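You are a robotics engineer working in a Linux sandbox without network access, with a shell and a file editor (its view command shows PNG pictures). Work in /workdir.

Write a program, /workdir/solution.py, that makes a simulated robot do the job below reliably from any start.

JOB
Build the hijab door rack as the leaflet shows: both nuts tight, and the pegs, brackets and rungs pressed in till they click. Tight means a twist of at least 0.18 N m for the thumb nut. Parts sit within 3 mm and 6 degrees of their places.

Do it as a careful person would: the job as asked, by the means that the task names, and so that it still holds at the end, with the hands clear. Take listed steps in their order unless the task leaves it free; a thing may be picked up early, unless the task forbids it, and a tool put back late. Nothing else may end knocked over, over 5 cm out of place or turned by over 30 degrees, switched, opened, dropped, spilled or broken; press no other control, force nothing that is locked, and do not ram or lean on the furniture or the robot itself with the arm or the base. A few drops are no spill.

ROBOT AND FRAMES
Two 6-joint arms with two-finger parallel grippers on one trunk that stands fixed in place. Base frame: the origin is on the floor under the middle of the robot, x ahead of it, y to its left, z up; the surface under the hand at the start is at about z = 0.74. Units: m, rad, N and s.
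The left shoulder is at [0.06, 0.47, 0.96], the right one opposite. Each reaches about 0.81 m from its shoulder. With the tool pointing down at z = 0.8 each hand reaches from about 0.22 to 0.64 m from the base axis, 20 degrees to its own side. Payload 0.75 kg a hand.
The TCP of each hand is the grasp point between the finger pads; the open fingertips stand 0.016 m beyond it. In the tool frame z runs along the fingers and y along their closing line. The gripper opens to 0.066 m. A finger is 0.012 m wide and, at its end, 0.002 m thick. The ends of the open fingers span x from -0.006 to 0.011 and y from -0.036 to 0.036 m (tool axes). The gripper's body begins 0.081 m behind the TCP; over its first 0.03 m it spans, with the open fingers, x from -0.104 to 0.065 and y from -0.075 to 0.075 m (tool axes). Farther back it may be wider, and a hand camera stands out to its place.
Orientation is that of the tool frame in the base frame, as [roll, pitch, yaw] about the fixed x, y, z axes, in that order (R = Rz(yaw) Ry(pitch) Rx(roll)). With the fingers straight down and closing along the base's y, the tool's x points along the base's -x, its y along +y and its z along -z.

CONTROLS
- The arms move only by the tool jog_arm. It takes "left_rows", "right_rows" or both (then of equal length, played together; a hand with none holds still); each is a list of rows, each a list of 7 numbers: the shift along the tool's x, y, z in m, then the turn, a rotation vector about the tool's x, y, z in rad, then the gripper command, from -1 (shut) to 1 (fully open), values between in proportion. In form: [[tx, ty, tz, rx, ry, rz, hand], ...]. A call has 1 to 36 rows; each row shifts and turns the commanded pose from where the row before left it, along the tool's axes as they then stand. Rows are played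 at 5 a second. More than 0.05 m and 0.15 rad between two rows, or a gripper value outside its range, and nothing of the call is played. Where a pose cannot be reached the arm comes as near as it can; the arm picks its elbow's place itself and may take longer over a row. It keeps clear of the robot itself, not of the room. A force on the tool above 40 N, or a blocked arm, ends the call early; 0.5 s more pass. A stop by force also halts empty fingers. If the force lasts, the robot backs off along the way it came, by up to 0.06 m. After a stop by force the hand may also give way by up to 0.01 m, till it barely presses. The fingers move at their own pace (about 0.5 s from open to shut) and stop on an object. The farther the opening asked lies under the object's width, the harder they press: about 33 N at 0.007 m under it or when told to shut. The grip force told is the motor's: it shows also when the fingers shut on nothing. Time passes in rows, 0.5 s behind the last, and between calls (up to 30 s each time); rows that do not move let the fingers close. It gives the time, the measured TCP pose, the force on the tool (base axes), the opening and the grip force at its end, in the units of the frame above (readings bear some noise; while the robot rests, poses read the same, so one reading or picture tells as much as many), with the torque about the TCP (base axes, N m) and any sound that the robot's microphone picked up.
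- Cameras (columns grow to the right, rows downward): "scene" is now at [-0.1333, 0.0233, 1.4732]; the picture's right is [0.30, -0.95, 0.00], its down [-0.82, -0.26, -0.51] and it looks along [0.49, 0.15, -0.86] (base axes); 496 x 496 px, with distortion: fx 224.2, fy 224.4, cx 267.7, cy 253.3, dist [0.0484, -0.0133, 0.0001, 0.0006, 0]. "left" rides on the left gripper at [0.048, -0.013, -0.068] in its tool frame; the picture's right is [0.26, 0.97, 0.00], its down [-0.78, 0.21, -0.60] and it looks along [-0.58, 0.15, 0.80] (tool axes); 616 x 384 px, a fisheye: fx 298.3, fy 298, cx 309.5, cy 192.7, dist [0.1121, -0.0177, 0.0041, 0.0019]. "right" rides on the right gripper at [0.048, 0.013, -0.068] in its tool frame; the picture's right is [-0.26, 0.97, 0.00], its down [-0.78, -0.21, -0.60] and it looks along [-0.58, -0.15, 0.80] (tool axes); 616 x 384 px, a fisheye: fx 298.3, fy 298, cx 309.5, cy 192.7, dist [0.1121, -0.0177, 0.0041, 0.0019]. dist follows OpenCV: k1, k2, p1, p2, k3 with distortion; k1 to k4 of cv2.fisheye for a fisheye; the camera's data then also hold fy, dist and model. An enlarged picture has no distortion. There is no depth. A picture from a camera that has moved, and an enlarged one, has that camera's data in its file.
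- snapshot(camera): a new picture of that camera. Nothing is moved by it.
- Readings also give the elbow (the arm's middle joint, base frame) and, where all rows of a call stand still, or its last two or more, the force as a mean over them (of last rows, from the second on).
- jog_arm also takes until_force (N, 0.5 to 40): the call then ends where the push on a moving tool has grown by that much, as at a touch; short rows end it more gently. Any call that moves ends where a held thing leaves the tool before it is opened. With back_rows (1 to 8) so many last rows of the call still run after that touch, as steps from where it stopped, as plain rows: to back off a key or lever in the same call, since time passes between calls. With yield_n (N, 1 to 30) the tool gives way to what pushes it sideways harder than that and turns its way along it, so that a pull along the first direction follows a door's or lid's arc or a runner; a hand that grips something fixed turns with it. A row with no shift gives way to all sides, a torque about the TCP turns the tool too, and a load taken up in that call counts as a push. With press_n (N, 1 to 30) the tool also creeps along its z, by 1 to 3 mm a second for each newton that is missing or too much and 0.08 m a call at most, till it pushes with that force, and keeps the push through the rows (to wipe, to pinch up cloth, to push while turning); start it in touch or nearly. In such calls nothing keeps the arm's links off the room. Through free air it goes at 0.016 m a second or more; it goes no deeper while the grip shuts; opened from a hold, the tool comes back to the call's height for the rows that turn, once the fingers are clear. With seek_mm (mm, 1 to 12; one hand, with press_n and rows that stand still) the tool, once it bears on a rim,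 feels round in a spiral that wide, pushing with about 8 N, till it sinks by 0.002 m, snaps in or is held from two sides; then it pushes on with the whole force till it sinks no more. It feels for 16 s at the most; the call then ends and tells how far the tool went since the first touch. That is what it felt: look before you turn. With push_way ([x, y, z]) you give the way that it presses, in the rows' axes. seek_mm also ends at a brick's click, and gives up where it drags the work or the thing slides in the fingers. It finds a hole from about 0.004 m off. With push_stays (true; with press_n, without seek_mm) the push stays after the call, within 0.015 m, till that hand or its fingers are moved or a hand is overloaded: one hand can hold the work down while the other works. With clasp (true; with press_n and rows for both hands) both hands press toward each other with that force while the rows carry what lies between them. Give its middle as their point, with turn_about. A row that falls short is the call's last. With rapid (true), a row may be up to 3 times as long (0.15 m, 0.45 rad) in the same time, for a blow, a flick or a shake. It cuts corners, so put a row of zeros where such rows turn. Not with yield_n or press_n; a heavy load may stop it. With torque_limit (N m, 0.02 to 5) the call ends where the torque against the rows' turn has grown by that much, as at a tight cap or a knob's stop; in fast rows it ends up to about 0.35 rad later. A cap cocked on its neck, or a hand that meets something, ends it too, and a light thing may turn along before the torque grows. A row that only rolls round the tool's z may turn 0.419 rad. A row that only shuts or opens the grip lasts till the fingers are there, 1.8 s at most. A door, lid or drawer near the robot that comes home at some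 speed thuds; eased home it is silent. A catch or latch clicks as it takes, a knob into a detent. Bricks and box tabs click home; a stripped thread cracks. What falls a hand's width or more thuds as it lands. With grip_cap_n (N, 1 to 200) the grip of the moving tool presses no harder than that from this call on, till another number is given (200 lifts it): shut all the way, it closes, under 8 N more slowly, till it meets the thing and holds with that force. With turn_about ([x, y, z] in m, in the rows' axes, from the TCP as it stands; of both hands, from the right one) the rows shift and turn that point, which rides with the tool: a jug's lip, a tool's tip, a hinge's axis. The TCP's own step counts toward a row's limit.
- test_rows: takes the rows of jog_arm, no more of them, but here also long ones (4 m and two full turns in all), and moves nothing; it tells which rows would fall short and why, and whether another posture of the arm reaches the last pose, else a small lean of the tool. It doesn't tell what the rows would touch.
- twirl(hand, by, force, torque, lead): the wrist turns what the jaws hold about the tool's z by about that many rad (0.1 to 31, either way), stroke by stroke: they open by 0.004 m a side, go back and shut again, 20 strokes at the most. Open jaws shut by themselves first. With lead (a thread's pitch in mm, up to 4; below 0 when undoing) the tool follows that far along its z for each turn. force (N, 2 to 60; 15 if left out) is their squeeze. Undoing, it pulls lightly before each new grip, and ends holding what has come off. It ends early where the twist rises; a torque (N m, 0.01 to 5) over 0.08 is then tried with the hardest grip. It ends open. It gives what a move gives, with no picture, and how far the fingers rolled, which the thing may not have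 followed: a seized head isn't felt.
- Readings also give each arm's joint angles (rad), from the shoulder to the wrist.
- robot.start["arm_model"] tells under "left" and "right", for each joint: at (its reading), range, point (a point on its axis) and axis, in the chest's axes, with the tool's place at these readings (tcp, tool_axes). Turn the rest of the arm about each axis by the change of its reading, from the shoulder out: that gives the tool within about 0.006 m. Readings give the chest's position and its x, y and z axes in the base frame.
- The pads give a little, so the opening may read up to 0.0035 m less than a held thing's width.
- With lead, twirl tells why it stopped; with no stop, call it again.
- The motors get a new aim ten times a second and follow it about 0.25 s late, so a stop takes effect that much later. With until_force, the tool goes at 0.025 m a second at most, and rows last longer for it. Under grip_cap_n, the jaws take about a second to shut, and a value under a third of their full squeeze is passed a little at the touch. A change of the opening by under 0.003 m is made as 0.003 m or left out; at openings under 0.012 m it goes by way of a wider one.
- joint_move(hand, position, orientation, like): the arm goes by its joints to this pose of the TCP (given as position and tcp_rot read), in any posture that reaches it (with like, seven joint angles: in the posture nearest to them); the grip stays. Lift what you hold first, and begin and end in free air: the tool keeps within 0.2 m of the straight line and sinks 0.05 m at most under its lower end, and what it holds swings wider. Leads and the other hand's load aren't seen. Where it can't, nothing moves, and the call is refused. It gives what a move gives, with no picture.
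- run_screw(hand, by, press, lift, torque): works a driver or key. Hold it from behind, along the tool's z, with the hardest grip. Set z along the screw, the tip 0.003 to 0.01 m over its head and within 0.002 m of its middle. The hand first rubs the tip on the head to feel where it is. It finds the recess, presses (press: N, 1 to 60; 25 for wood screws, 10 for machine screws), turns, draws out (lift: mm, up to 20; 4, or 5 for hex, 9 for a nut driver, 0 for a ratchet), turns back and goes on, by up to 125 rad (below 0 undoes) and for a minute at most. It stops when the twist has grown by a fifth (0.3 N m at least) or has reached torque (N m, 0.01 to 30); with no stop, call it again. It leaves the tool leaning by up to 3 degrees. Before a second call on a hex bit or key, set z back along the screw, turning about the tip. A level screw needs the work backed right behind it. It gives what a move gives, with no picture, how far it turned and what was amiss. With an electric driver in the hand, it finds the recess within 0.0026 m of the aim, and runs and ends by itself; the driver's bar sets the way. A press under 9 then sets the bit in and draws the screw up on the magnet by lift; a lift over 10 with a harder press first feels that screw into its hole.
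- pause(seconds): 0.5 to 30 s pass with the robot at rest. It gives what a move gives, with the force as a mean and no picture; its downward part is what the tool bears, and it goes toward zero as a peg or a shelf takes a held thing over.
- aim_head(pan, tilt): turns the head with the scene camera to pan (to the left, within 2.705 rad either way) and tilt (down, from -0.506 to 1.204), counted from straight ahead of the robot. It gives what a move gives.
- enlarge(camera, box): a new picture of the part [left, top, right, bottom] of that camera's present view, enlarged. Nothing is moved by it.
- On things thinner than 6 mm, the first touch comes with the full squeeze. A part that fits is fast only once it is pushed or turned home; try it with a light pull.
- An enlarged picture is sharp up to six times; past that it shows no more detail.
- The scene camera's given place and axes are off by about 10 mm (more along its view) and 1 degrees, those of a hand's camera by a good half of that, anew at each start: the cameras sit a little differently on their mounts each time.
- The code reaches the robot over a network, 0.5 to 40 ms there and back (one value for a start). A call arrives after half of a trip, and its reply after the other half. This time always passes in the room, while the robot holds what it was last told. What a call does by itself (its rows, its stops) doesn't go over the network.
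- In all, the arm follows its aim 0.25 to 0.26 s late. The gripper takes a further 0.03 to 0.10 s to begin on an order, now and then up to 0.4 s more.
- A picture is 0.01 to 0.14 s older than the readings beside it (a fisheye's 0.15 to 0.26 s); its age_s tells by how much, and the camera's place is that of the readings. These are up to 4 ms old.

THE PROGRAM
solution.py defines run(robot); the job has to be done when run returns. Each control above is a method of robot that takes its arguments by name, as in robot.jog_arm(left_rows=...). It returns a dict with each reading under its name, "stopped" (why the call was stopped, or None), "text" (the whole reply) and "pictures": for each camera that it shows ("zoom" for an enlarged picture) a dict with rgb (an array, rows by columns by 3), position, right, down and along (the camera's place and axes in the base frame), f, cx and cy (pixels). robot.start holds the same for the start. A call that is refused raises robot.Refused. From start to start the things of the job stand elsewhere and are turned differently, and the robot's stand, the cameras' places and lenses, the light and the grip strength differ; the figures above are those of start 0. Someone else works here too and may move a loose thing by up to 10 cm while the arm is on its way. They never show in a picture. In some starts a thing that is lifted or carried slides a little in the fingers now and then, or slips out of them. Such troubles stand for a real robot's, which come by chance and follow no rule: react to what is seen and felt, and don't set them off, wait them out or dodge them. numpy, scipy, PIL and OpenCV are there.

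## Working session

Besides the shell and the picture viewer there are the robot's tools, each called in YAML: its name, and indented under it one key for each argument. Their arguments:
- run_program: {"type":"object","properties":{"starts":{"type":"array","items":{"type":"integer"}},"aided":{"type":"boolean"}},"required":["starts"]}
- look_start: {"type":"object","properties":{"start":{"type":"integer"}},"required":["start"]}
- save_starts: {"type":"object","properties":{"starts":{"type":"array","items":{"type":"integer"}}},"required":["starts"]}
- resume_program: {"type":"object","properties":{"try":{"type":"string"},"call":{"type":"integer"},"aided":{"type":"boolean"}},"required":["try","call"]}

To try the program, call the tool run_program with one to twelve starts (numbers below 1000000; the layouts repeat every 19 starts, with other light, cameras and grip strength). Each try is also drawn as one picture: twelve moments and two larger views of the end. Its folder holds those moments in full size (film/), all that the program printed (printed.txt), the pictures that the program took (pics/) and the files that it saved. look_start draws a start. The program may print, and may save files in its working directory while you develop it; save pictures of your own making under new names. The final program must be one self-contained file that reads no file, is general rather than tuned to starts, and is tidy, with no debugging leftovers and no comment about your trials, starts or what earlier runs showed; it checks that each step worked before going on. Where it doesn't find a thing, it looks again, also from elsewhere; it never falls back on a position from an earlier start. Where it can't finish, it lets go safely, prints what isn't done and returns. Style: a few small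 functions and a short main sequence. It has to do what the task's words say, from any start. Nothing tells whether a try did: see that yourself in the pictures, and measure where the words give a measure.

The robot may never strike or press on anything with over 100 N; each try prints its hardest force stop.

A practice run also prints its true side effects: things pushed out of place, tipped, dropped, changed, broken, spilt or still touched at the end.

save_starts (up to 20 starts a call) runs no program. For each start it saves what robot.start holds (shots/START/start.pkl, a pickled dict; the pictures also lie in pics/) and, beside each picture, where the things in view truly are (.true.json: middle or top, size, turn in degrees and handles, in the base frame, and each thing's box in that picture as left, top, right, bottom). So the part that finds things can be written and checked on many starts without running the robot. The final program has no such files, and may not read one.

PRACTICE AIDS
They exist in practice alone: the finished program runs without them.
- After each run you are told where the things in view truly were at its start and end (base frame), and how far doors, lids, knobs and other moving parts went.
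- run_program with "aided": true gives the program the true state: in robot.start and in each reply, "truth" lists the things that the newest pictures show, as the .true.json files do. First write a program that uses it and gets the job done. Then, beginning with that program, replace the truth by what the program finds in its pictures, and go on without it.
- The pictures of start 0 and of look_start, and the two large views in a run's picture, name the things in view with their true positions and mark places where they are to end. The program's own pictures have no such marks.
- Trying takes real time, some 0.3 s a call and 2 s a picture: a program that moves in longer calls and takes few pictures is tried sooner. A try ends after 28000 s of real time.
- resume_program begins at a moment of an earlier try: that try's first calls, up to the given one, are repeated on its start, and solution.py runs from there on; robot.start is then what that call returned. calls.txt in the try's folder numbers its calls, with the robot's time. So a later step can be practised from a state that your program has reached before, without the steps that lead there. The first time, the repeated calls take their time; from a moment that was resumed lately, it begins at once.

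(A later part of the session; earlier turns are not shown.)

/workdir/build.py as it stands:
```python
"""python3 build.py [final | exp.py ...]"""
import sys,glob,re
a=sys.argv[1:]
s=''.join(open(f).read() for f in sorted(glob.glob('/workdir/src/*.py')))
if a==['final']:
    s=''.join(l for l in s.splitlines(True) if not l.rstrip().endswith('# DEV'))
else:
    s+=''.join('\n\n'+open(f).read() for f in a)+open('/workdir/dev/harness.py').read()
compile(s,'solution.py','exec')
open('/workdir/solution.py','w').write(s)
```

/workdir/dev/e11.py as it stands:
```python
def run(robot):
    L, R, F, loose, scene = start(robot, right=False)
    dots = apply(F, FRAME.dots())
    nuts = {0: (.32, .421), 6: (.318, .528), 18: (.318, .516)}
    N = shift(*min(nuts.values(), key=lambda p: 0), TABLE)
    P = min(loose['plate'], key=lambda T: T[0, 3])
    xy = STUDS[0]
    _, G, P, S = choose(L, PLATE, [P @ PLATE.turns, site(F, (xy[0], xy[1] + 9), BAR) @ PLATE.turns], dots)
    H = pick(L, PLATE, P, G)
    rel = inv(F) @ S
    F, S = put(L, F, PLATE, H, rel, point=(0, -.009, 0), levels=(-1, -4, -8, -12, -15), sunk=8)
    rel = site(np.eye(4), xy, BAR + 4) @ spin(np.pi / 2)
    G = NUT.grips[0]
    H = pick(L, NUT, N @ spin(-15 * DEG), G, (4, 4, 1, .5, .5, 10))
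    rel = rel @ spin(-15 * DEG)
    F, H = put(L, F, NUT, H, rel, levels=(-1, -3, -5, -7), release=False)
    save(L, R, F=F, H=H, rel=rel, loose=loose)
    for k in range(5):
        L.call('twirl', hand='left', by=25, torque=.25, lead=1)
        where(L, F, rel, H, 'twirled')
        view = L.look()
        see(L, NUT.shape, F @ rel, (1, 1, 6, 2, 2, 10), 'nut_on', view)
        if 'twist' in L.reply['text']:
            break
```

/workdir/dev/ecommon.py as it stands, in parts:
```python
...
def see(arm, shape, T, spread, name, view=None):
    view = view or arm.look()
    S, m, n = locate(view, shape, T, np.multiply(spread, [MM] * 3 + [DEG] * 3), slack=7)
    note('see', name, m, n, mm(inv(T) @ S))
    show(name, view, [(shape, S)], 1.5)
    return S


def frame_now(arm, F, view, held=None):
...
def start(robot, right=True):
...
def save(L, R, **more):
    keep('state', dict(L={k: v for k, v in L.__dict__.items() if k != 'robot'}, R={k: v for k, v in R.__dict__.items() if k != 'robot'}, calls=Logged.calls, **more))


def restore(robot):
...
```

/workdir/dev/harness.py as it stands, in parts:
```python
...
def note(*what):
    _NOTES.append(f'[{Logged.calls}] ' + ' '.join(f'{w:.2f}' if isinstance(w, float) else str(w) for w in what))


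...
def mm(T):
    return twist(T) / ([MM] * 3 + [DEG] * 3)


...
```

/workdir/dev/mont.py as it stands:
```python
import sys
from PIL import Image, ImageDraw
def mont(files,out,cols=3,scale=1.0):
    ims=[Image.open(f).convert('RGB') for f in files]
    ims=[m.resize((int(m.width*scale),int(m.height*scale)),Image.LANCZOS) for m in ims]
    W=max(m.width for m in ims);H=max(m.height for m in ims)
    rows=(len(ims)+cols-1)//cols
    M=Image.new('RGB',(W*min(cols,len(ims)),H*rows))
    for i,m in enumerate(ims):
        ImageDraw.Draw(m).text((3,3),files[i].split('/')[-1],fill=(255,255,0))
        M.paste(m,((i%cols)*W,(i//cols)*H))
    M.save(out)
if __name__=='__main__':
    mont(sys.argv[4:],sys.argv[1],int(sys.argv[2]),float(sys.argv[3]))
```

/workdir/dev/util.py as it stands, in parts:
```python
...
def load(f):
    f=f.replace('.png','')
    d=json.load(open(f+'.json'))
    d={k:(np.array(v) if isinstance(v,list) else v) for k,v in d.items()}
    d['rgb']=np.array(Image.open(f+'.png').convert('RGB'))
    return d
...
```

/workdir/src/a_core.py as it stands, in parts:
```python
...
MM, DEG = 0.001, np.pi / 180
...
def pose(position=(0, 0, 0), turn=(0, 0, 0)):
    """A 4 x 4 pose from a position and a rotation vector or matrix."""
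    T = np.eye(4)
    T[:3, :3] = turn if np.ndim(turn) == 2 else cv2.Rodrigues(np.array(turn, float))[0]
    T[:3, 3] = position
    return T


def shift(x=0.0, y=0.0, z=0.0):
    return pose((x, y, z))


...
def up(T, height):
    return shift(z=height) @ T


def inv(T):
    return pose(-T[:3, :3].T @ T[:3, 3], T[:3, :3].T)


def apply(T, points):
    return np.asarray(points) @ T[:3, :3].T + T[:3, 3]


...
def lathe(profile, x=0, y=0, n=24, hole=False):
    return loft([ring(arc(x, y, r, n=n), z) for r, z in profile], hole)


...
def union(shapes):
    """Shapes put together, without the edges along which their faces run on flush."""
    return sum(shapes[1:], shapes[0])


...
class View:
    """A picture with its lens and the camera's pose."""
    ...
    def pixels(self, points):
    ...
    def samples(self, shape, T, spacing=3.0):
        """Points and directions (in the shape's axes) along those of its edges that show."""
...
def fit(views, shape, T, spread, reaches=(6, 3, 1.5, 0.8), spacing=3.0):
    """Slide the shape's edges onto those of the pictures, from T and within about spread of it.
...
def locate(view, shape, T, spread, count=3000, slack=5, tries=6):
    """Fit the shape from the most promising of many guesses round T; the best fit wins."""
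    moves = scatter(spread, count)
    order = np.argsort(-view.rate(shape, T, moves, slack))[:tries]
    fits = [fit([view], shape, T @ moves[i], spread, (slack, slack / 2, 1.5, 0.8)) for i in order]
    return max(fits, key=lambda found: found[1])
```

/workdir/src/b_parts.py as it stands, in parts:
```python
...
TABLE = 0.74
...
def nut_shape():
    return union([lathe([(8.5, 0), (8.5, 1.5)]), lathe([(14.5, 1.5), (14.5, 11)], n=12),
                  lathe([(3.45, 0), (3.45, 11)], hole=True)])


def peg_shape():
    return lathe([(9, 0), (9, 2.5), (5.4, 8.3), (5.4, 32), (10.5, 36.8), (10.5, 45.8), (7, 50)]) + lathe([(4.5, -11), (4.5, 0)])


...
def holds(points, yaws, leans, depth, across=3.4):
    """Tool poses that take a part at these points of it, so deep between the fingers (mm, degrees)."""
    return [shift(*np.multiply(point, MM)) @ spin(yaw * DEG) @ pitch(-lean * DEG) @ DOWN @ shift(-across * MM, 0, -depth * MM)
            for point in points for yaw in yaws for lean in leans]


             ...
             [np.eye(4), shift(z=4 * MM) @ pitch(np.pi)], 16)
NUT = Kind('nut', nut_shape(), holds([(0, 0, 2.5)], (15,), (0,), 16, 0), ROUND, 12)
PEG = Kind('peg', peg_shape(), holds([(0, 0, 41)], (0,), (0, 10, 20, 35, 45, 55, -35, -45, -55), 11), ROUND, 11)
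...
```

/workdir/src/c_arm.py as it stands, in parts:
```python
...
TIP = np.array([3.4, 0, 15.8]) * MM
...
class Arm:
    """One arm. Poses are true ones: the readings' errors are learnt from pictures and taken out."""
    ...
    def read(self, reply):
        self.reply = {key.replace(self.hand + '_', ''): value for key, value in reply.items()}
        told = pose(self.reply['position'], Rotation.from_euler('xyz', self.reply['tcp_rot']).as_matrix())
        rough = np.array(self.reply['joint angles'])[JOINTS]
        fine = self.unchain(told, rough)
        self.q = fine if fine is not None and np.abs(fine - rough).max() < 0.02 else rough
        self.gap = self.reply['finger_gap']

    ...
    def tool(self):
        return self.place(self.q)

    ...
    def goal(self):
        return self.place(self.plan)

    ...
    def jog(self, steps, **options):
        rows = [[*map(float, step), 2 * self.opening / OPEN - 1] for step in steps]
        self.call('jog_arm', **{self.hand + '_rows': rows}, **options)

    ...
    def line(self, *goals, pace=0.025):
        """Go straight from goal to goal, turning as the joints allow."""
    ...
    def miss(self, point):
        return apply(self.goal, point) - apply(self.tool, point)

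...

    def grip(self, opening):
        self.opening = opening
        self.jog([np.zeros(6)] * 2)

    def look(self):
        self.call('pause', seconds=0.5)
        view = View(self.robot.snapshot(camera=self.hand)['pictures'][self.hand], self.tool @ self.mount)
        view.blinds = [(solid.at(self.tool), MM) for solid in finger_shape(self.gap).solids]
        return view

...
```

```bash
cd /workdir && grep -vE "settle|sight|learn|mount" runs/025_start0/notes.txt | cut -c1-135 | head -80
```

```text
[61] see bracket 0.79 221 [ 0.08 -1.06  0.64  0.04 -0.12  0.3 ]
[63] at grasp [ 1.32 -0.04  1.17  0.12  0.32 -0.  ]
[64] gap 25.20 26.00 32.80 [1.09 0.33 1.85 0.06 0.11 0.  ]
[68] see bracket_held 0.79 268 [0.44 0.04 0.03 0.04 0.03 0.15]
[68] frame 0.89 882 [ 0.47 -0.1   0.22  0.03  0.    0.06]
[72] hover [-0.32 -0.09  8.97  0.58 -0.11 -0.21] [-6.7, -7.8, 1.7] 25.20 80.50
[73] lowered -1 [ 0.27 -0.44  6.48  0.37 -0.23 -0.2 ] [-2.9, -7.2, 3.8] 25.20 81.20
[74] lowered -3 [ 1.92 -1.06  7.34  0.39 -0.69 -0.14] [0.4, -2.2, 4.6] 25.20 82.00
[75] lowered -5 [ 1.95 -1.2   7.35  0.34 -0.74 -0.17] [-2.0, -4.7, 5.0] 25.20 82.70
[76] lowered -7 [ 3.02 -1.89  7.08  0.24 -1.03 -0.22] [-3.6, -5.7, 5.1] 25.20 83.40
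[80] see bracket_held 0.79 266 [ 0.02 -0.01 -0.01 -0.02  0.03 -0.06]
[80] frame 0.88 819 [-2.17  0.26 -0.22 -0.02 -0.06  0.21]
[87] hover [ 0.05 -0.37  7.86 -0.31 -0.07  0.36] [1.6, 1.4, 0.6] 25.20 92.90
[88] lowered -1 [ 0.31 -0.78  7.67 -0.3  -0.18  0.24] [-3.8, -6.4, 4.4] 25.20 93.60
[89] lowered -3 [ 0.96 -1.47  7.9  -0.39 -0.47  0.07] [0.4, -1.2, 6.6] 25.20 94.40
[90] lowered -5 [ 1.16 -1.54  7.91 -0.34 -0.47 -0.01] [-1.4, -0.4, 4.0] 25.20 95.10
[91] lowered -7 [ 2.02 -2.13  7.84 -0.43 -0.76 -0.13] [0.7, -1.0, 8.8] 25.20 95.90
[95] see bracket_held 0.80 266 [ 0.03  0.01 -0.04  0.01 -0.02 -0.01]
[95] frame 0.89 854 [-1.25  0.46  0.02  0.03  0.12  0.15]
[101] hover [ 0.46 -0.32  7.37  0.03 -0.64 -0.21] [0.3, -1.0, 2.8] 25.20 104.70
[102] lowered -1 [ 0.04  0.08  4.95  0.18 -0.57 -0.14] [-3.6, -5.6, 0.7] 25.20 105.50
[103] lowered -3 [-0.61  0.53  2.01  0.22 -0.28 -0.23] [-5.7, -8.9, 1.8] 25.20 106.30
[104] lowered -5 [-0.61  0.43  2.01  0.22 -0.28 -0.23] [-4.7, -8.8, 2.6] 25.20 107.00
[105] lowered -7 [-0.31  0.33  1.92  0.23 -0.28 -0.23] [-5.7, -7.7, 3.8] 25.20 107.80
[107] see bracket_in 0.82 265 [-0.03 -0.1   0.05 -0.01  0.22 -0.12]
[111] frame 0.82 999 [-0.16 -0.15  0.17 -0.02 -0.01  0.03]
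[111] see bracket_on 0.81 218 [-0.16  0.15 -2.31  0.1   0.12  0.19]
[111] lies [-0.16  0.15  1.69  0.1   0.12  0.19]
[116] touch [1.53 1.04 1.01] [-5.3, -6.8, 4.7] 784.06
[117] press 8 [-2.4, -3.0, 10.9] [0.07 0.84 0.29] 783.77
[118]   >> jog_arm None ['heard: snap']
[118] press 13 [-3.0, -3.5, 16.3] [0.58 1.09 1.14] 782.63
[123] frame 0.84 807 [ 0.1   0.32  0.08 -0.07 -0.02  0.01]
[123] see bracket_home 0.78 170 [-0.16  0.02  0.41 -0.23 -0.01  0.01]
[130] see bracket 0.78 256 [-1.35  1.17  1.3   0.12 -0.22 -0.77]
[132] at grasp [-1.66  1.37 -1.6  -0.28 -0.02  0.11]
[133] gap 14.70 16.00 32.70 [-1.69  1.37 -1.24 -0.28 -0.13  0.12]
[137] see bracket_held 0.80 278 [-0.29 -0.5  -1.48 -0.13  0.82  0.45]
[138] set down [ 1.73 -0.43 -1.02  0.15  0.05 -0.02] [0.8, 0.1, 1.4] 14.70 144.30
[146] see bracket 0.77 189 [ 0.32 -1.68  1.23  0.47  0.1   0.14]
[148] at grasp [-0.62 -0.26  1.49  0.28  0.   -0.05]
[149] gap 14.70 16.00 32.90 [-0.16  0.47  2.53 -0.01  0.14  0.24]
[153] see bracket_held 0.79 286 [ 0.04 -1.05  0.32 -0.76 -0.02  0.17]
[153] frame 0.76 295 [ 0.15 -0.68 -0.24  0.07 -0.12 -0.11]
[155] hover [-0.12  0.18  8.17 -0.09  0.06 -0.33] [-0.1, -0.4, 1.1] 14.70 166.60
[156] lowered -1 [-0.25 -0.21  6.97 -0.09  0.07 -0.32] [0.1, -0.7, 4.5] 14.70 167.30
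[157] lowered -3 [-0.3  -0.25  3.98 -0.19  0.07 -0.43] [0.3, 0.0, 1.8] 14.70 168.00
[158] lowered -5 [-0.49 -0.59  2.28 -0.26  0.2  -0.42] [-1.8, 0.2, 2.4] 14.70 168.80
[159] lowered -7 [-0.49 -0.39  2.18 -0.26  0.2  -0.36] [-2.2, 1.8, 6.4] 14.70 169.50
[161] see bracket_in 0.77 287 [ 0.07  0.12 -0.16 -0.03  0.02  0.08]
[165] frame 0.56 315 [-0.11  0.43  0.09  0.16 -0.02  0.15]
[165] see bracket_on 0.74 222 [-0.03 -0.07 -1.93 -0.38 -0.26 -1.48]
[165] lies [-0.02 -0.05  2.07 -0.38 -0.26 -1.48]
[169] touch [-0.83 -0.03 -0.18] [1.2, 0.3, 1.8] 785.13
[170] press 8 [0.8, -0.2, 2.5] [ 1.76 -1.05  3.49] 781.64
[171]   >> jog_arm None ['heard: snap']
[171] press 13 [0.1, 0.6, 13.0] [ 1.4  -0.38  1.8 ] 779.84
[176] frame 0.74 1251 [ 0.04 -0.76  0.09 -0.2  -0.04 -0.06]
[176] see bracket_home 0.72 165 [-0.26 -0.05  1.   -0.31  0.05 -0.14]
[183] see rung 0.74 349 [ 1.85  0.57 -0.27  0.98  0.02 -0.14]
[189] at grasp [ 0.26  1.95 -0.31 -0.31  0.15  0.15]
[190] gap 10.50 18.00 32.80 [-0.24  0.79  0.06 -0.19  0.15  0.21]
[194] see rung_held 0.80 296 [-0.11  0.48 -3.4  -0.06  1.57  0.04]
[194] frame 0.86 387 [-0.98 -0.06  0.03 -0.01  0.07  0.01]
[196] hover [-0.1   0.13 14.6  -0.13 -0.05  0.22] [-0.1, -0.2, 0.6] 10.50 212.50
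[197] lowered -1 [-0.24  0.27 12.19 -0.12 -0.04  0.23] [1.5, 0.1, 1.9] 10.50 213.20
[198] lowered -3 [-0.48 -0.57  8.28 -0.41  0.07  0.24] [-0.3, -0.6, 1.2] 10.50 214.00
[199] lowered -5 [-0.02  0.31  6.61 -0.23  0.03  0.26] [-0.1, -0.2, 1.4] 10.50 214.70
[200] lowered -7 [ 0.25  0.53  4.9  -0.23  0.04  0.27] [0.8, 0.2, 1.4] 10.50 215.50
[202] see rung_in 0.81 288 [-1.1  -0.33  0.21 -1.44 -1.14 -0.18]
[206] frame 0.87 559 [ 0.2   0.21 -0.2   0.09  0.03 -0.05]
[206] see rung_on 0.77 341 [ 2.15  0.63 -7.44 -2.68 -0.57  0.12]
[206] lies [ 2.16  0.63 -3.44 -2.68 -0.57  0.12]
[210] touch [-0.23 -0.35  0.25] [0.6, -0.5, 2.5] 796.00
[211] press 8 [-0.2, 0.0, 5.5] [ 2.18 -1.49  4.17] 791.83
[212] press 13 [-2.2, 2.2, 18.8] [ 1.5  -1.41  0.12] 791.71
[213] press 18 [-3.0, 2.4, 21.2] [ 1.4  -1.31  0.1 ] 791.61
[214]   >> jog_arm None ['heard: snap']
[214] press 23 [-4.6, 1.8, 25.6] [ 1.5  -1.37  0.08] 791.53
[223] touch [-2.04  1.91 -1.03] [0.8, -1.1, 1.0] 797.52
```

```bash
cd /workdir && grep -vE "settle|sight|learn|mount" runs/025_start0/notes.txt | cut -c1-135 | tail -n +81; echo; grep -E "lowered -7|lies|press|snap|home|hover" runs/025_start1/notes.txt | cut -c1-115; python3 dev/mont.py /tmp/m.jpg 2 0.75 runs/025_start0/v0107_bracket_in.jpg runs/025_start0/v0123_bracket_home.jpg runs/025_start0/v0206_rung_on.jpg runs/025_start0/v0236_rung_home.jpg
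```

```text
[224] press 8 [0.3, -0.9, 1.0] [-0.68 -0.05  2.17] 795.35
[225] press 13 [-1.4, -0.7, 9.8] [ 0.22 -1.14  3.89] 791.46
[226] press 18 [-0.1, 0.5, 18.7] [ 0.12 -1.14  0.1 ] 791.36
[227] press 23 [-1.4, 1.8, 21.9] [ 0.11 -1.12 -0.  ] 791.36
[228] press 28 [-2.2, 1.0, 25.7] [ 0.01 -1.12  0.1 ] 791.26
[229] press 33 [-1.8, 1.1, 29.6] [-0.02 -1.14  0.02] 791.24
[230] press 38 [-2.3, 1.9, 30.8] [ 0.01 -1.22 -0.02] 791.26
[231] press 43 [-3.6, 4.2, 35.6] [-0.12 -1.24  0.02] 791.24
[236] frame 0.73 579 [ 0.81  0.6  -0.37  0.02  0.13  0.18]
[236] see rung_home 0.77 362 [ 0.61  0.4  -1.8   2.07  0.53  0.07]

[75] hover [-0.03 -0.2   9.03 -1.08  0.59  0.45] [-1.2, -4.2, -0.7] 25.00 82.30
[79] lowered -7 [ 4.63 -3.78  9.   -1.94 -0.57  0.34] [-0.1, -1.3, 5.0] 25.00 85.30
[90] hover [ 0.21 -0.17  7.99 -0.41  0.16  0.09] [2.7, 3.3, 0.3] 25.00 94.90
[94] lowered -7 [ 0.06 -0.63  6.38 -0.46  0.1   0.05] [-4.3, -7.5, 7.7] 25.00 97.90
[100] lies [-0.53  0.31  1.77 -0.06  0.17 -0.16]
[107] press 8 [-2.7, -4.3, 1.7] [0.51 1.37 3.63] 783.67
[108] press 13 [-2.1, -3.9, 14.0] [-0.9   0.72  0.75] 782.92
[109]   >> jog_arm None ['heard: snap']
[109] press 18 [-3.4, -5.8, 17.6] [0.03 0.8  1.11] 781.82
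[114] see bracket_home 0.80 210 [-0.36  0.34  0.71  0.14 -0.04 -0.02]
[149] hover [-0.51 -0.25  8.99  0.03  0.08 -0.14] [1.0, -0.2, 2.3] 14.70 159.50
[153] lowered -7 [-0.13  0.    1.94 -0.08 -0.02 -0.07] [-1.0, 0.5, 5.6] 14.70 162.40
[159] lies [-0.03 -0.5   2.56 -0.36 -0.2  -0.83]
[164] press 8 [0.5, -0.4, 1.5] [ 2.64 -0.88  2.61] 782.07
[165]   >> jog_arm None ['heard: snap']
[165] press 13 [-0.8, 1.3, 11.4] [ 1.89 -0.58  2.27] 779.80
[170] see bracket_home 0.75 155 [-0.23 -0.04  0.36 -0.3   0.21 -0.01]
[190] hover [-0.26 -0.26 13.24  0.28  0.3  -0.43] [-1.0, 0.0, 1.2] 10.50 207.30
[194] lowered -7 [-0.33  1.18  5.4   0.51  0.31 -0.35] [-0.4, -1.1, 2.7] 10.50 210.20
[200] lies [ 1.82  0.05 -2.26 -2.84 -0.21  0.18]
[208] press 8 [-1.2, -0.1, 1.4] [0.8  0.21 4.69] 791.44
[209] press 13 [-1.1, 1.1, 19.0] [-0.95  0.1   0.49] 790.96
[210]   >> jog_arm None ['heard: snap']
[210] press 18 [-3.3, 1.8, 21.8] [-0.85  0.3  -0.1 ] 791.06
[217] press 8 [-0.8, 0.2, 6.8] [ 2.31 -1.67  4.02] 792.35
[218] press 13 [-4.1, 4.0, 18.1] [ 2.21 -1.67  0.2 ] 792.15
[219] press 18 [-4.1, 4.6, 22.7] [ 2.09 -1.6   0.01] 792.14
[220] press 23 [-2.8, 2.5, 26.7] [ 2.09 -1.6   0.  ] 792.14
[221] press 28 [-4.3, 4.4, 27.4] [ 2.11 -1.6  -0.  ] 792.14
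[222] press 33 [-6.4, 6.2, 30.8] [ 2.11 -1.6   0.  ] 792.14
[223] press 38 [-4.2, 4.1, 33.7] [ 2.11 -1.6   0.  ] 792.14
[228] see rung_home 0.85 350 [ 1.51  0.5  -1.74  1.41  1.64  0.44]
```

View /tmp/m.jpg

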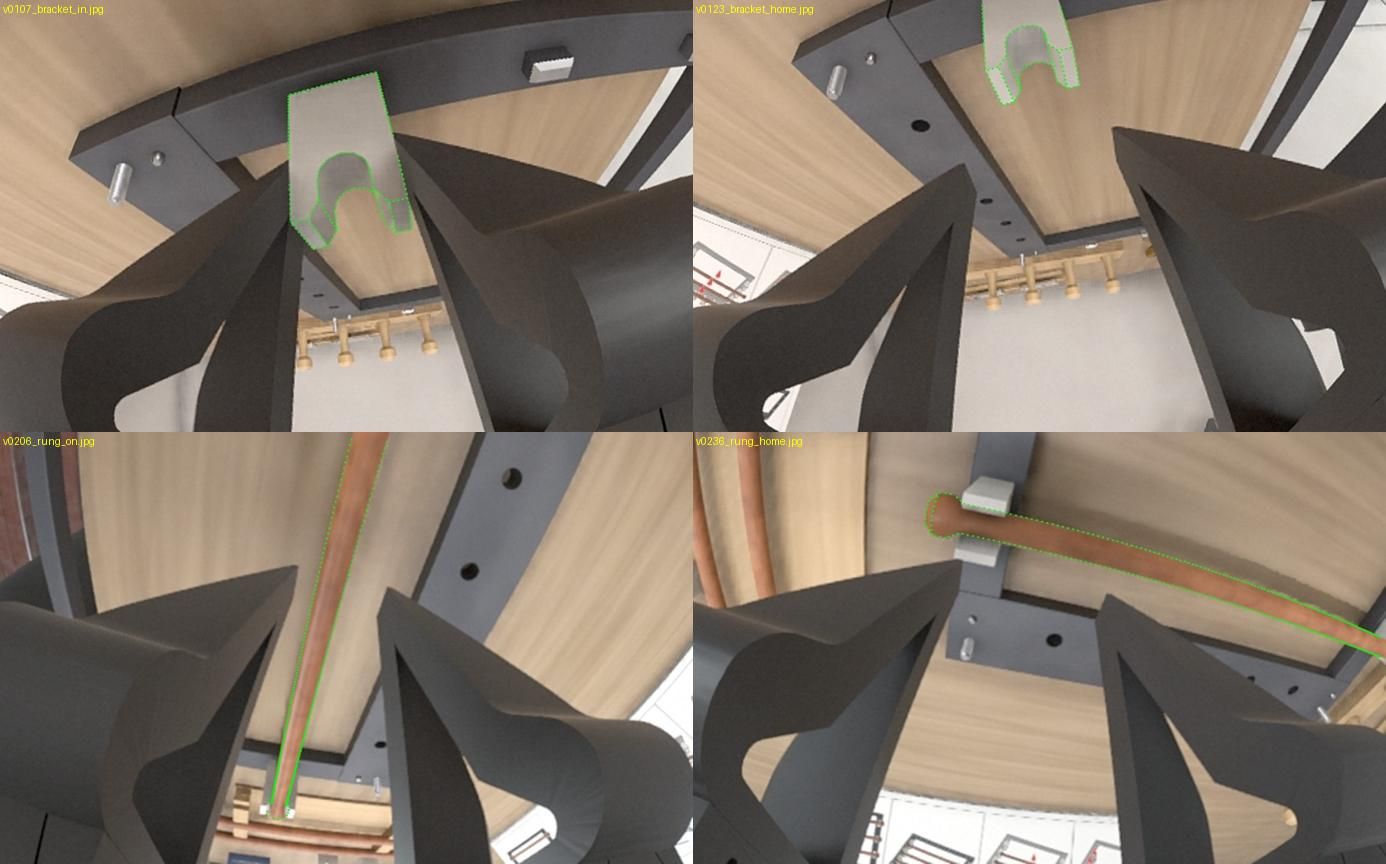

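```bash
cd /workdir
python3 build.py dev/ecommon.py dev/e11.py
```

```text
(no output)
```

run_program:
  starts: [0]
  aided: true

```text
start 0: the program ran to its end; ended at 411 s after 115 calls; force stops 0; side effects: none; picture: runs/026_start0/film.png
truly, at the start (base frame, m): rack frame middle [0.501, 0.216, 0.755], turned -87.0 degrees; hanging plate middle [0.499, 0.559, 0.755], turned -85.0 degrees; hanging plate middle [0.596, 0.568, 0.755], turned -85.0 degrees; rung bracket middle [0.448, -0.211, 0.761], turned -89.0 degrees; rung bracket middle [0.359, -0.174, 0.761], turned -100.0 degrees; rung bracket middle [0.494, -0.184, 0.761], turned -83.0 degrees; rung bracket middle [0.483, -0.146, 0.761], turned -86.0 degrees; rung bracket middle [0.612, -0.178, 0.761], turned -90.0 degrees; rung bracket middle [0.554, -0.183, 0.761], turned -98.0 degrees; rung middle [0.455, -0.009, 0.759], turned 1.0 degrees; rung middle [0.456, -0.057, 0.759], turned 1.0 degrees; rung middle [0.456, -0.105, 0.759], turned 1.0 degrees; scarf peg middle [0.379, 0.457, 0.773], turned 82.0 degrees; scarf peg middle [0.432, 0.45, 0.773], turned 82.0 degrees; scarf peg middle [0.486, 0.442, 0.773], turned 82.0 degrees; scarf peg middle [0.539, 0.435, 0.773], turned 82.0 degrees
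truly, at the end (base frame, m): rack frame middle [0.42, 0.182, 0.755], turned -74.0 degrees; hanging plate middle [0.501, 0.359, 0.756], turned -79.0 degrees; hanging plate middle [0.596, 0.568, 0.755], turned -85.0 degrees; rung bracket middle [0.448, -0.211, 0.761], turned -89.0 degrees; rung bracket middle [0.377, -0.212, 0.761], turned -18.0 degrees; rung bracket middle [0.498, -0.196, 0.761], turned -74.0 degrees; rung bracket middle [0.502, -0.178, 0.761], turned -74.0 degrees; rung bracket middle [0.612, -0.178, 0.761], turned -90.0 degrees; rung bracket middle [0.554, -0.183, 0.761], turned -98.0 degrees; rung middle [0.471, -0.064, 0.759], turned 16.0 degrees; rung middle [0.483, -0.11, 0.759], turned 16.0 degrees; rung middle [0.496, -0.156, 0.759], turned 16.0 degrees; scarf peg middle [0.379, 0.457, 0.773], turned 82.0 degrees; scarf peg middle [0.432, 0.45, 0.773], turned 82.0 degrees; scarf peg middle [0.486, 0.442, 0.773], turned 82.0 degrees; scarf peg middle [0.539, 0.435, 0.773], turned 82.0 degrees
```

```bash
cd /workdir && grep -vE "settle|sight|learn|mount" runs/026_start0/notes.txt | cut -c1-260 | tail -n 42; ls runs/026_start0/v*nut*
```

```text
[56] hover [ 0.11  1.04 16.15  0.07 -0.06 -0.21] [1.6, 0.2, -1.7] 22.70 58.60
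[57] lowered -1 [ 0.57  2.86 16.17  0.48 -0.19 -0.2 ] [-1.8, 1.1, 4.4] 22.70 59.30
[58] lowered -4 [ 0.93  3.66 15.98  0.83 -0.28 -0.07] [-4.4, 1.9, 9.2] 22.70 60.00
[59] lowered -8 [ 1.56  4.61  9.39  0.9  -0.37 -0.04] [-1.6, 0.6, 0.7] 22.70 60.80
[60] lowered -12 [ 1.41  4.82  5.69  0.9  -0.35 -0.03] [-1.4, 0.4, 0.5] 22.70 61.50
[61] lowered -15 [ 1.48  4.52  3.39  0.91 -0.34 -0.01] [-2.1, 1.2, 3.5] 22.70 62.20
[63] see plate_in 0.81 249 [ 0.   -0.06 -0.07 -0.47  0.03  0.02]
[67] frame 0.69 262 [-0.83  0.73 -0.57 -0.03  0.33 -1.06]
[67] see plate_on 0.88 218 [-0.04  1.17 -4.03  0.06  0.35  0.9 ]
[67] lies [-0.06  1.17 -0.03  0.06  0.35  0.9 ]
[72] see nut 0.87 123 [ -1.99  -4.81  -0.84   0.31   0.23 -11.28]
[74] at grasp [ 1.62  0.93 -0.45 -0.13  0.27  0.39]
[75] gap 24.80 29.12 32.80 [ 1.    0.22  0.93  0.05 -0.08  0.26]
[79] see nut_held 0.90 122 [ 1.9   0.86  1.19  0.51 -0.54  5.21]
[79] frame 0.76 270 [-0.91 -0.29  0.32 -0.06 -0.15 -0.43]
[83] hover [-0.14 -0.25 11.84  0.1  -0.11 -0.4 ] [-0.9, -0.8, -1.6] 24.80 85.30
[84] lowered -1 [ 3.53  0.31 11.68  0.19 -0.97 -0.37] [-0.4, 0.0, 3.3] 24.80 86.10
[85] lowered -3 [ 3.5   0.41 11.67  0.19 -0.97 -0.37] [-3.5, 0.3, 6.0] 24.80 86.80
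[86] lowered -5 [ 3.62  0.46 11.58  0.22 -1.08 -0.36] [-4.7, 0.3, 9.6] 24.80 87.50
[87] lowered -7 [ 3.79  0.62 11.48  0.22 -1.08 -0.36] [-7.5, 1.3, 15.2] 24.80 88.20
[91] see nut_held 0.91 121 [-0.05 -0.    0.03 -0.    0.16  0.54]
[91] frame 0.75 277 [-0.73 -0.4   0.36 -0.02 -0.09 -0.2 ]
[96] hover [ 0.29 -0.34 11.56 -0.37 -0.1   0.4 ] [-1.1, 1.1, 1.5] 24.80 96.00
[97] lowered -1 [ 3.12 -0.   10.38 -0.2  -0.76  0.37] [0.2, 0.2, 2.0] 24.80 96.80
[98] lowered -3 [ 2.08  0.1   6.87 -0.26 -0.49  0.38] [-2.1, 1.7, 1.2] 24.80 97.50
[99] lowered -5 [ 2.1   0.36  5.45 -0.14 -0.46  0.27] [-4.3, 2.1, 3.2] 24.80 98.20
[100] lowered -7 [ 2.19  0.39  5.45 -0.14 -0.46  0.27] [-4.1, 0.9, 6.6] 24.80 99.00
[101]   >> twirl None ['fingers rolled: 9.093', 'strokes: 5']
[101] twirled [  3.82  -1.85  -3.06   0.64   1.18 176.97] [0.5, -1.4, 1.0] 65.80 171.30
[103] see nut_on 0.85 177 [ 2.16 -1.87  4.54  0.59  0.62 -6.43]
[104]   >> twirl the arm has no room for the strokes ['fingers rolled: 0.035', 'strokes: 3', 'stopped: the arm has no room for the strokes']
[104] twirled [  4.24  -6.21  -4.32   3.14   0.27 175.67] [-1.1, -0.8, 2.6] 24.80 254.80
[106] see nut_on 0.28 140 [ 2.01 -3.77  4.44  2.11  0.23  1.71]
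[107]   >> twirl the twist at the wrist rose to the torque asked for ['fingers rolled: 0.192', 'strokes: 2', 'stopped: the twist at the wrist rose to the torque asked for']
[107] twirled [  13.08   -5.91   -9.71   -1.57    0.42 -144.93] [-0.1, 0.2, -0.1] 65.50 314.30
[109] see nut_on 0.21 164 [ -0.7   -0.07  -8.18   0.12  -1.34 -38.37]
[110]   >> twirl the twist at the wrist rose to the torque asked for ['fingers rolled: 0.209', 'strokes: 2', 'stopped: the twist at the wrist rose to the torque asked for']
[110] twirled [24.48 -0.93 -4.66  0.25  1.05 16.94] [-0.8, 0.4, 1.1] 65.50 365.20
[112] see nut_on 0.19 176 [ 3.77 -0.31 -2.13 -1.79  0.65  9.63]
[113]   >> twirl the twist at the wrist rose to the torque asked for ['fingers rolled: 0.087', 'strokes: 2', 'stopped: the twist at the wrist rose to the torque asked for']
[113] twirled [34.14  0.05 -4.56  0.28  0.79  9.21] [-0.5, -0.1, 1.2] 65.80 410.20
[115] see nut_on 0.21 254 [ 0.68  0.07 21.3  -5.28 -2.82 21.33]
runs/026_start0/v0072_nut.jpg
runs/026_start0/v0079_nut_held.jpg
runs/026_start0/v0091_nut_held.jpg
runs/026_start0/v0103_nut_on.jpg
runs/026_start0/v0106_nut_on.jpg
runs/026_start0/v0109_nut_on.jpg
runs/026_start0/v0112_nut_on.jpg
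runs/026_start0/v0115_nut_on.jpg
```

```bash
cd /workdir && python3 dev/mont.py /tmp/m.jpg 2 0.75 runs/026_start0/v0072_nut.jpg runs/026_start0/v0091_nut_held.jpg runs/026_start0/v0103_nut_on.jpg runs/026_start0/v0106_nut_on.jpg; python3 - <<'E'
import pickle
log=pickle.load(open('/workdir/runs/026_start0/log.pkl','rb'))
for c,n,a,r in log:
    if c in (100,101,104): print(c,n,r['left_joint angles'],r['left_ft_torque'])
st=pickle.load(open('/workdir/shots/0/start.pkl','rb'))
print(st['arm_model']['left']['range'])
E
```

```text
100 jog_arm [0.246, 0.565, 0.0, 1.738, -0.037, 0.834, 0.178] [0.08, 0.22, 0.07]
101 twirl [0.253, 0.604, 0.0, 1.702, -0.047, 0.833, -3.009] [0.02, 0.05, 0.41]
104 twirl [0.271, 0.623, 0.0, 1.672, -0.063, 0.873, -3.002] [-0.12, -0.15, 0.25]
[[-3.05433, 3.05433], [-1.81514, 1.22173], [0.0, 0.0], [0.03491, 3.10669], [-3.05433, 3.05433], [-1.8326, 2.19911], [-3.05433, 3.05433]]
```

View /tmp/m.jpg

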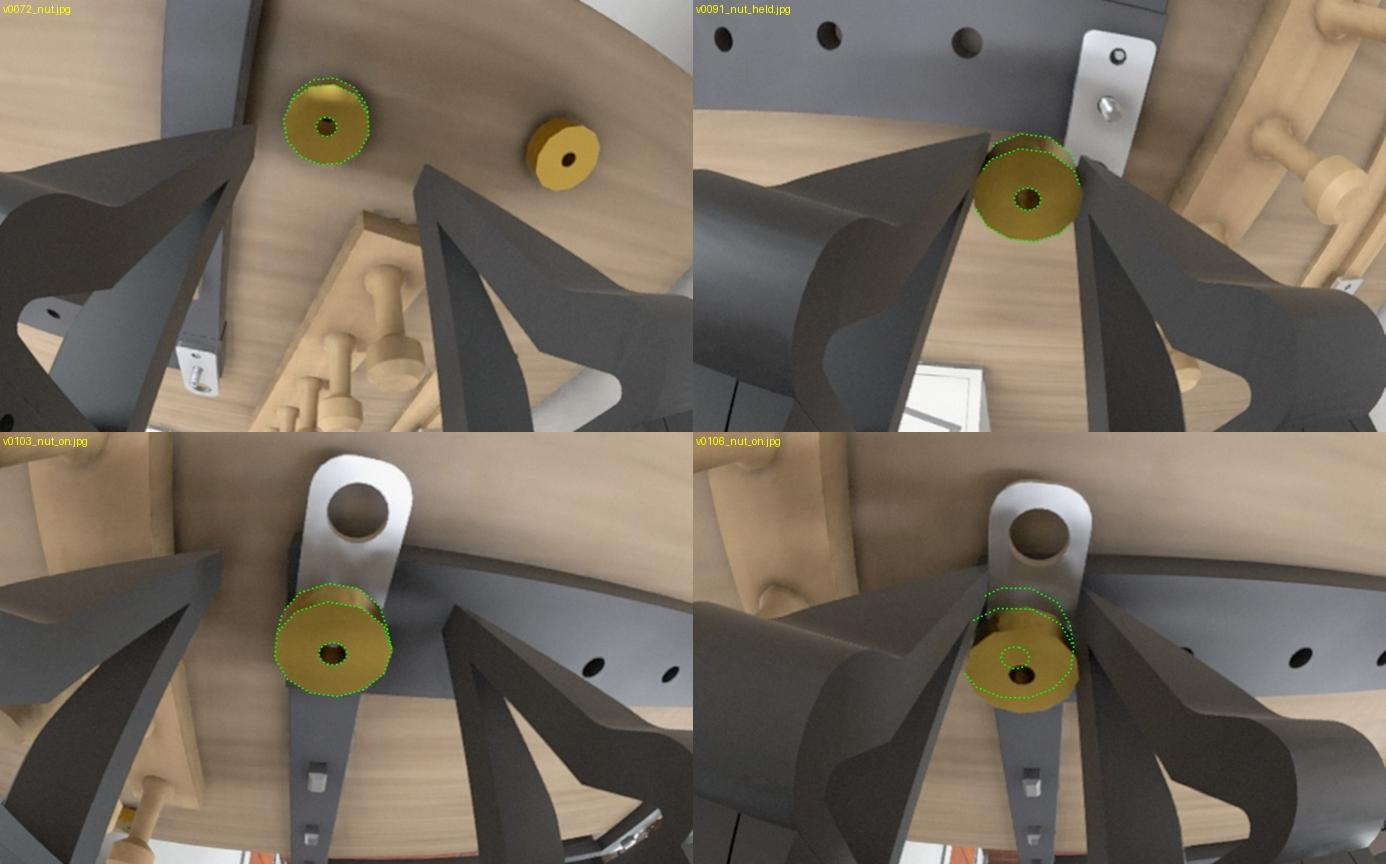

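```bash
cd /workdir && ls runs/026_start0/pics | tail -22 | grep png | tr '\n' ' '; python3 - <<'E'
import cv2,numpy as np
def crop(f,u,v,w=45,s=5):
    im=cv2.imread(f); c=im[max(0,v-w):v+w,u-w:u+w]
    c=(255*(c/255.)**.55).astype(np.uint8)
    return cv2.resize(c,(2*w*s,2*w*s),interpolation=cv2.INTER_CUBIC)
import glob
fs=sorted(glob.glob('runs/026_start0/pics/*left.png'))
print(fs[-12:])
a=lambda n:cv2.resize(cv2.imread(n),None,fx=1/1.5,fy=1/1.5,interpolation=cv2.INTER_AREA)
def c2(n,u,v,w=50):
    im=cv2.imread(n); u=int(u*1.5); v=int(v*1.5); w=int(w*1.5)
    return cv2.resize(im[v-w:v+w,u-w:u+w],(450,450),interpolation=cv2.INTER_CUBIC)
d='runs/026_start0/'
row=[c2(d+'v0072_nut.jpg',500,135),c2(d+'v0106_nut_on.jpg',290,195,60),c2(d+'v0109_nut_on.jpg',290,170,90)]
cv2.imwrite('/tmp/m.jpg',np.vstack([np.hstack(row),cv2.resize(cv2.imread('runs/019_start0/v0133_nut_on.jpg'),(1350,842))[:500]]))
E
```

```text
058_left.png 074_left.png 078_left.png 084_left.png 093_left.png 107_left.png 121_left.png 125_left.png 129_left.png 133_left.png 137_left.png ['runs/026_start0/pics/048_left.png', 'runs/026_start0/pics/058_left.png', 'runs/026_start0/pics/074_left.png', 'runs/026_start0/pics/078_left.png', 'runs/026_start0/pics/084_left.png', 'runs/026_start0/pics/093_left.png', 'runs/026_start0/pics/107_left.png', 'runs/026_start0/pics/121_left.png', 'runs/026_start0/pics/125_left.png', 'runs/026_start0/pics/129_left.png', 'runs/026_start0/pics/133_left.png', 'runs/026_start0/pics/137_left.png']
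```

View /tmp/m.jpg

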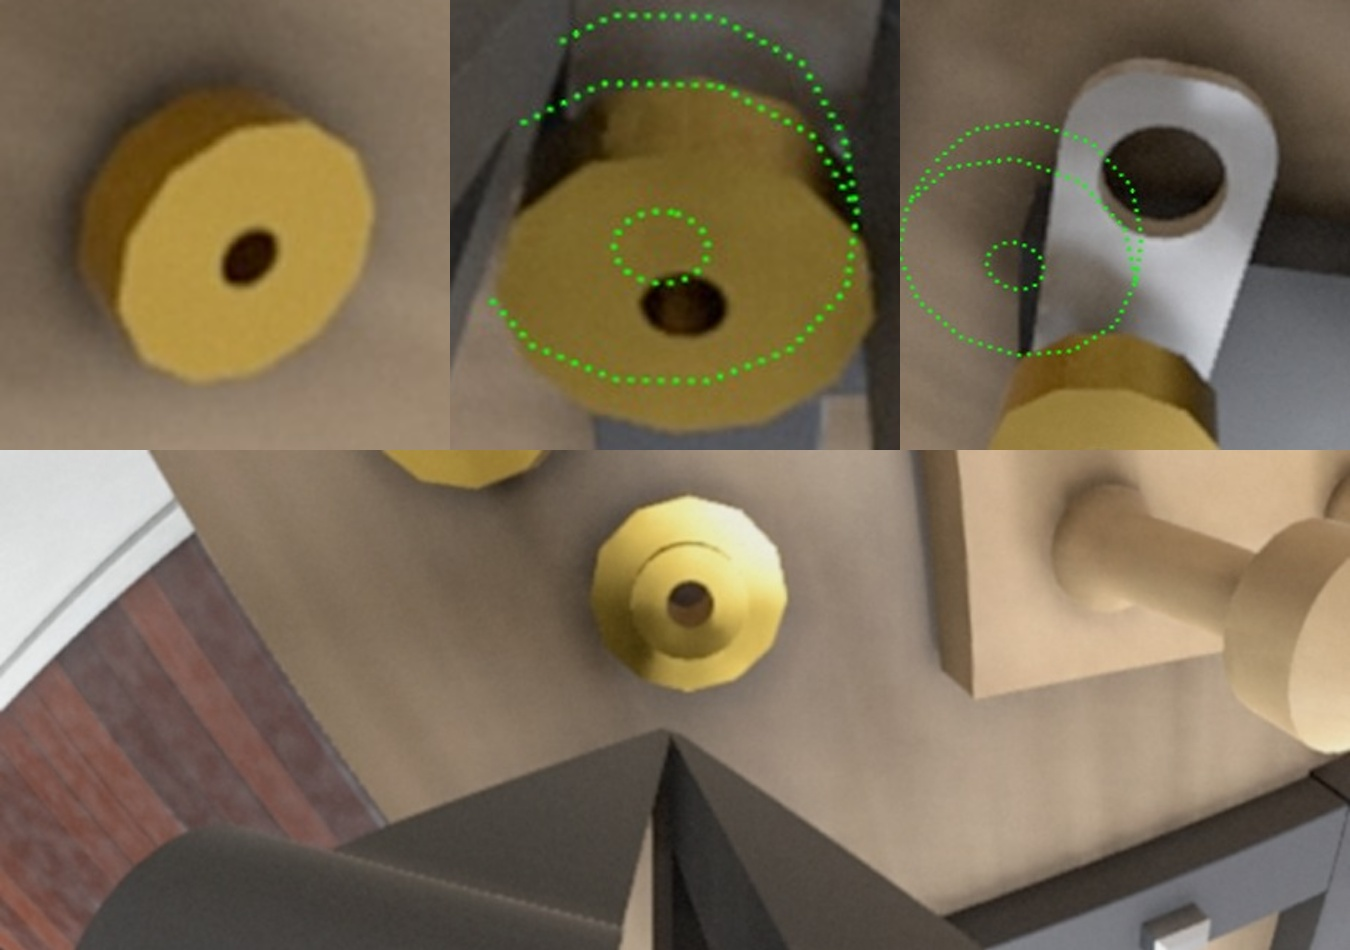

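```bash
cd /workdir && cat > dev/lib.py <<'E'
import sys,pickle,json,glob,time
exec(''.join(open(f).read() for f in sorted(glob.glob('/workdir/src/*.py'))))
exec(open('/workdir/dev/harness.py').read().split('_run = run')[0])
def load_pic(path):
    d=json.load(open(path[:-4]+'.json')); d['rgb']=cv2.imread(path)[...,::-1].copy(); return d
def arm_from(d):
    a=Arm.__new__(Arm); a.__dict__.update(d); return a
def draw(view,items,scale=1.,gamma=.7):
    im=(255*(np.ascontiguousarray(view.rgb)/255.)**gamma).astype(np.uint8)
    im=cv2.resize(im,None,fx=scale,fy=scale,interpolation=cv2.INTER_CUBIC)
    for k,(shape,T,*c) in enumerate(items):
        p,_=view.samples(shape,T,6.0/scale)
        for u,v in (view.pixels(apply(T,p))+.5)*scale-.5:
            cv2.circle(im,(int(round(u*16)),int(round(v*16))),10,c[0] if c else (0,255,0),-1,cv2.LINE_AA,4)
    return np.ascontiguousarray(im[...,::-1])
E
cat > /tmp/n1.py <<'E'
exec(open('/workdir/dev/lib.py').read())
d='/workdir/runs/026_start0/'
st=pickle.load(open(glob.glob(d+'k*_state.pkl')[0],'rb')); L=arm_from(st['L'])
log={c:r for c,n,a,r in pickle.load(open(d+'log.pkl','rb'))}
print(open(d+'pics/084_left.json').read()[:400])
L.read(log[71]); v=View(load_pic(d+'pics/084_left.png'),L.tool@L.mount)
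def nut(r,b,top=12,h=3.1): return union([lathe([(8,0),(8,b)]),lathe([(r,b),(r,top)],n=12),lathe([(h,0),(h,top)],hole=True)])
for T0 in (shift(.318,.416,TABLE),shift(.3057,.508,TABLE)):
  T0,m,n=locate(v,nut(14,2),T0,[.004,.004,.00001,.0001,.0001,.2],slack=7)
  for r in (13.5,13.75,14,14.25,14.5):
    print(r,[round(fit([v],nut(r,b),T0,[.002,.002,.00001,.0001,.0001,.1],(1.5,.8),1.)[1],2) for b in (1,1.5,2,2.5,3,3.5,4)])
  print([(h,round(fit([v],nut(14,2.5,12,h),T0,[.002,.002,.00001,.0001,.0001,.1],(1.5,.8),1.)[1],3)) for h in (2.6,2.8,3,3.2,3.4,3.6)])
E
python3 /tmp/n1.py
```

```text
{"position": [0.2722, 0.4052, 0.8558], "right": [-0.2818, 0.9591, 0.025], "down": [0.7627, 0.2081, 0.6125], "along": [0.5823, 0.1917, -0.7901], "f": 298.3, "cx": 309.5, "cy": 192.7, "fy": 298.0, "dist": [0.1121, -0.0177, 0.0041, 0.0019], "model": "fisheye", "age_s": 0.185}
13.5 [0.45, 0.4, 0.43, 0.44, 0.44, 0.44, 0.43]
13.75 [0.53, 0.52, 0.52, 0.53, 0.53, 0.52, 0.51]
14 [0.7, 0.71, 0.71, 0.72, 0.72, 0.7, 0.69]
14.25 [0.81, 0.83, 0.85, 0.85, 0.86, 0.86, 0.85]
14.5 [0.72, 0.74, 0.77, 0.78, 0.8, 0.81, 0.8]
[(2.6, 0.655), (2.8, 0.677), (3, 0.708), (3.2, 0.725), (3.4, 0.717), (3.6, 0.692)]
13.5 [0.53, 0.54, 0.55, 0.56, 0.55, 0.52, 0.47]
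13.75 [0.61, 0.65, 0.67, 0.68, 0.66, 0.61, 0.56]
14 [0.69, 0.74, 0.8, 0.82, 0.8, 0.76, 0.7]
14.25 [0.74, 0.78, 0.84, 0.89, 0.89, 0.86, 0.8]
14.5 [0.7, 0.71, 0.76, 0.82, 0.85, 0.84, 0.8]
[(2.6, 0.781), (2.8, 0.803), (3, 0.82), (3.2, 0.821), (3.4, 0.806), (3.6, 0.782)]
```

```bash
cd /workdir && python3 - <<'E'
s=open('src/b_parts.py').read()
s=s.replace('''    return union([lathe([(8.5, 0), (8.5, 1.5)]), lathe([(14.5, 1.5), (14.5, 11)], n=12),
                  lathe([(3.45, 0), (3.45, 11)], hole=True)])''','''    return union([lathe([(8, 0), (8, 3)]), lathe([(14.25, 3), (14.25, 12)], n=12), lathe([(3.15, 0), (3.15, 12)], hole=True)])''')
s=s.replace("holds([(0, 0, 2.5)], (15,), (0,), 16, 0)","holds([(0, 0, 5)], (15,), (0,), 16, 0)")
s=s.replace("lathe([(4.5, -11), (4.5, 0)])","lathe([(4, -11), (4.7, -10), (4.7, 0)])")
open('src/b_parts.py','w').write(s)
s=open('src/c_arm.py').read()
s=s.replace('''    def grip(self, opening):''','''    def wind(self, angle, **options):
        """Roll the hand about its own axis; above zero tightens."""
        count = int(abs(angle) / 0.41) + 1
        self.plan, self.asked, self.lead = (q - np.eye(6)[5] * angle for q in (self.plan, self.asked, self.lead))
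        self.jog([np.eye(6)[5] * angle / count] * count + [np.zeros(6)] * 2, **options)

    def grip(self, opening):''')
open('src/c_arm.py','w').write(s)
E
cat dev/mkstate.py; python3 dev/mkstate.py runs/026_start0/k0100_state.pkl
cat > dev/e12.py <<'E'
def run(robot):
    d = restore(robot)
    L, R, F, H, rel = d['L'], d['R'], d['F'], d['H'], d['rel']
    L.wind(L.plan[5] + 2.6)
    note('wound', L.reply['ft_torque'], L.q[5], L.plan[5], L.gap / MM)
    L.grip(.038)
    view = L.look()
    F = frame_now(L, F, view)
    N = see(L, NUT.shape, up(F @ rel, .004), (1, 1, 3, 1, 1, 10), 'nut_on', view)
    note('nut', mm(inv(F @ rel) @ N), 'in tool', mm(inv(L.tool) @ N))
    T = pose(N[:3, 3] + [0, 0, .021], L.goal[:3, :3])
    L.line(T)
    for k in range(9):
        L.wind(-300 * DEG)
        L.grip(.0245)
        note('gripped', L.gap / MM, L.reply['grip_force'], L.miss(TIP * [0, 0, 1]) / MM)
        for j in range(2):
            L.wind(150 * DEG)
            note('wound', L.reply['ft_torque'], L.q[5] - L.plan[5], L.gap / MM, L.reply['grip_force'], L.miss(TIP * [0, 0, 1]) / MM, L.reply['time_s'])
        L.grip(.038)
        view = L.look()
        F = frame_now(L, F, view)
        N = see(L, NUT.shape, pose(N[:3, 3] - [0, 0, .0005], N[:3, :3]), (1, 1, 1, 1, 1, 10), 'nut_on', view)
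        note('nut', mm(inv(F @ rel) @ N), 'in tool', mm(inv(L.tool) @ N))
        save(L, R, F=F, H=H, rel=rel, N=N)
        if k == 2:
            L.line(pose(N[:3, 3] + [0, 0, .021], L.goal[:3, :3]))
E
python3 build.py dev/state.py dev/ecommon.py dev/e12.py
```

```text
import sys,zlib,base64
open('/workdir/dev/state.py','w').write('STATE = %r\n'%base64.b64encode(zlib.compress(open(sys.argv[1],'rb').read())))
```

resume_program:
  try: "026_start0"
  call: 100
  aided: true

```text
start 0: the program ran to its end; ended at 210 s after 69 calls; force stops 0; side effects: none; picture: runs/027_start0/film.png
truly, at the start (base frame, m): rack frame middle [0.501, 0.216, 0.755], turned -87.0 degrees; hanging plate middle [0.499, 0.559, 0.755], turned -85.0 degrees; hanging plate middle [0.596, 0.568, 0.755], turned -85.0 degrees; rung bracket middle [0.448, -0.211, 0.761], turned -89.0 degrees; rung bracket middle [0.359, -0.174, 0.761], turned -100.0 degrees; rung bracket middle [0.494, -0.184, 0.761], turned -83.0 degrees; rung bracket middle [0.483, -0.146, 0.761], turned -86.0 degrees; rung bracket middle [0.612, -0.178, 0.761], turned -90.0 degrees; rung bracket middle [0.554, -0.183, 0.761], turned -98.0 degrees; rung middle [0.455, -0.009, 0.759], turned 1.0 degrees; rung middle [0.456, -0.057, 0.759], turned 1.0 degrees; rung middle [0.456, -0.105, 0.759], turned 1.0 degrees; scarf peg middle [0.379, 0.457, 0.773], turned 82.0 degrees; scarf peg middle [0.432, 0.45, 0.773], turned 82.0 degrees; scarf peg middle [0.486, 0.442, 0.773], turned 82.0 degrees; scarf peg middle [0.539, 0.435, 0.773], turned 82.0 degrees
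truly, at the end (base frame, m): rack frame middle [0.366, 0.26, 0.755], turned -90.0 degrees; hanging plate middle [0.493, 0.41, 0.756], turned -93.0 degrees; hanging plate middle [0.596, 0.568, 0.755], turned -85.0 degrees; rung bracket middle [0.448, -0.211, 0.761], turned -89.0 degrees; rung bracket middle [0.359, -0.174, 0.761], turned -100.0 degrees; rung bracket middle [0.494, -0.184, 0.761], turned -83.0 degrees; rung bracket middle [0.483, -0.146, 0.761], turned -86.0 degrees; rung bracket middle [0.612, -0.178, 0.761], turned -90.0 degrees; rung bracket middle [0.554, -0.183, 0.761], turned -98.0 degrees; rung middle [0.455, -0.009, 0.759], turned 1.0 degrees; rung middle [0.456, -0.057, 0.759], turned 1.0 degrees; rung middle [0.456, -0.105, 0.759], turned 1.0 degrees; scarf peg middle [0.377, 0.459, 0.773], turned 84.0 degrees; scarf peg middle [0.431, 0.453, 0.773], turned 84.0 degrees; scarf peg middle [0.484, 0.447, 0.773], turned 84.0 degrees; scarf peg middle [0.538, 0.441, 0.773], turned 83.0 degrees
```

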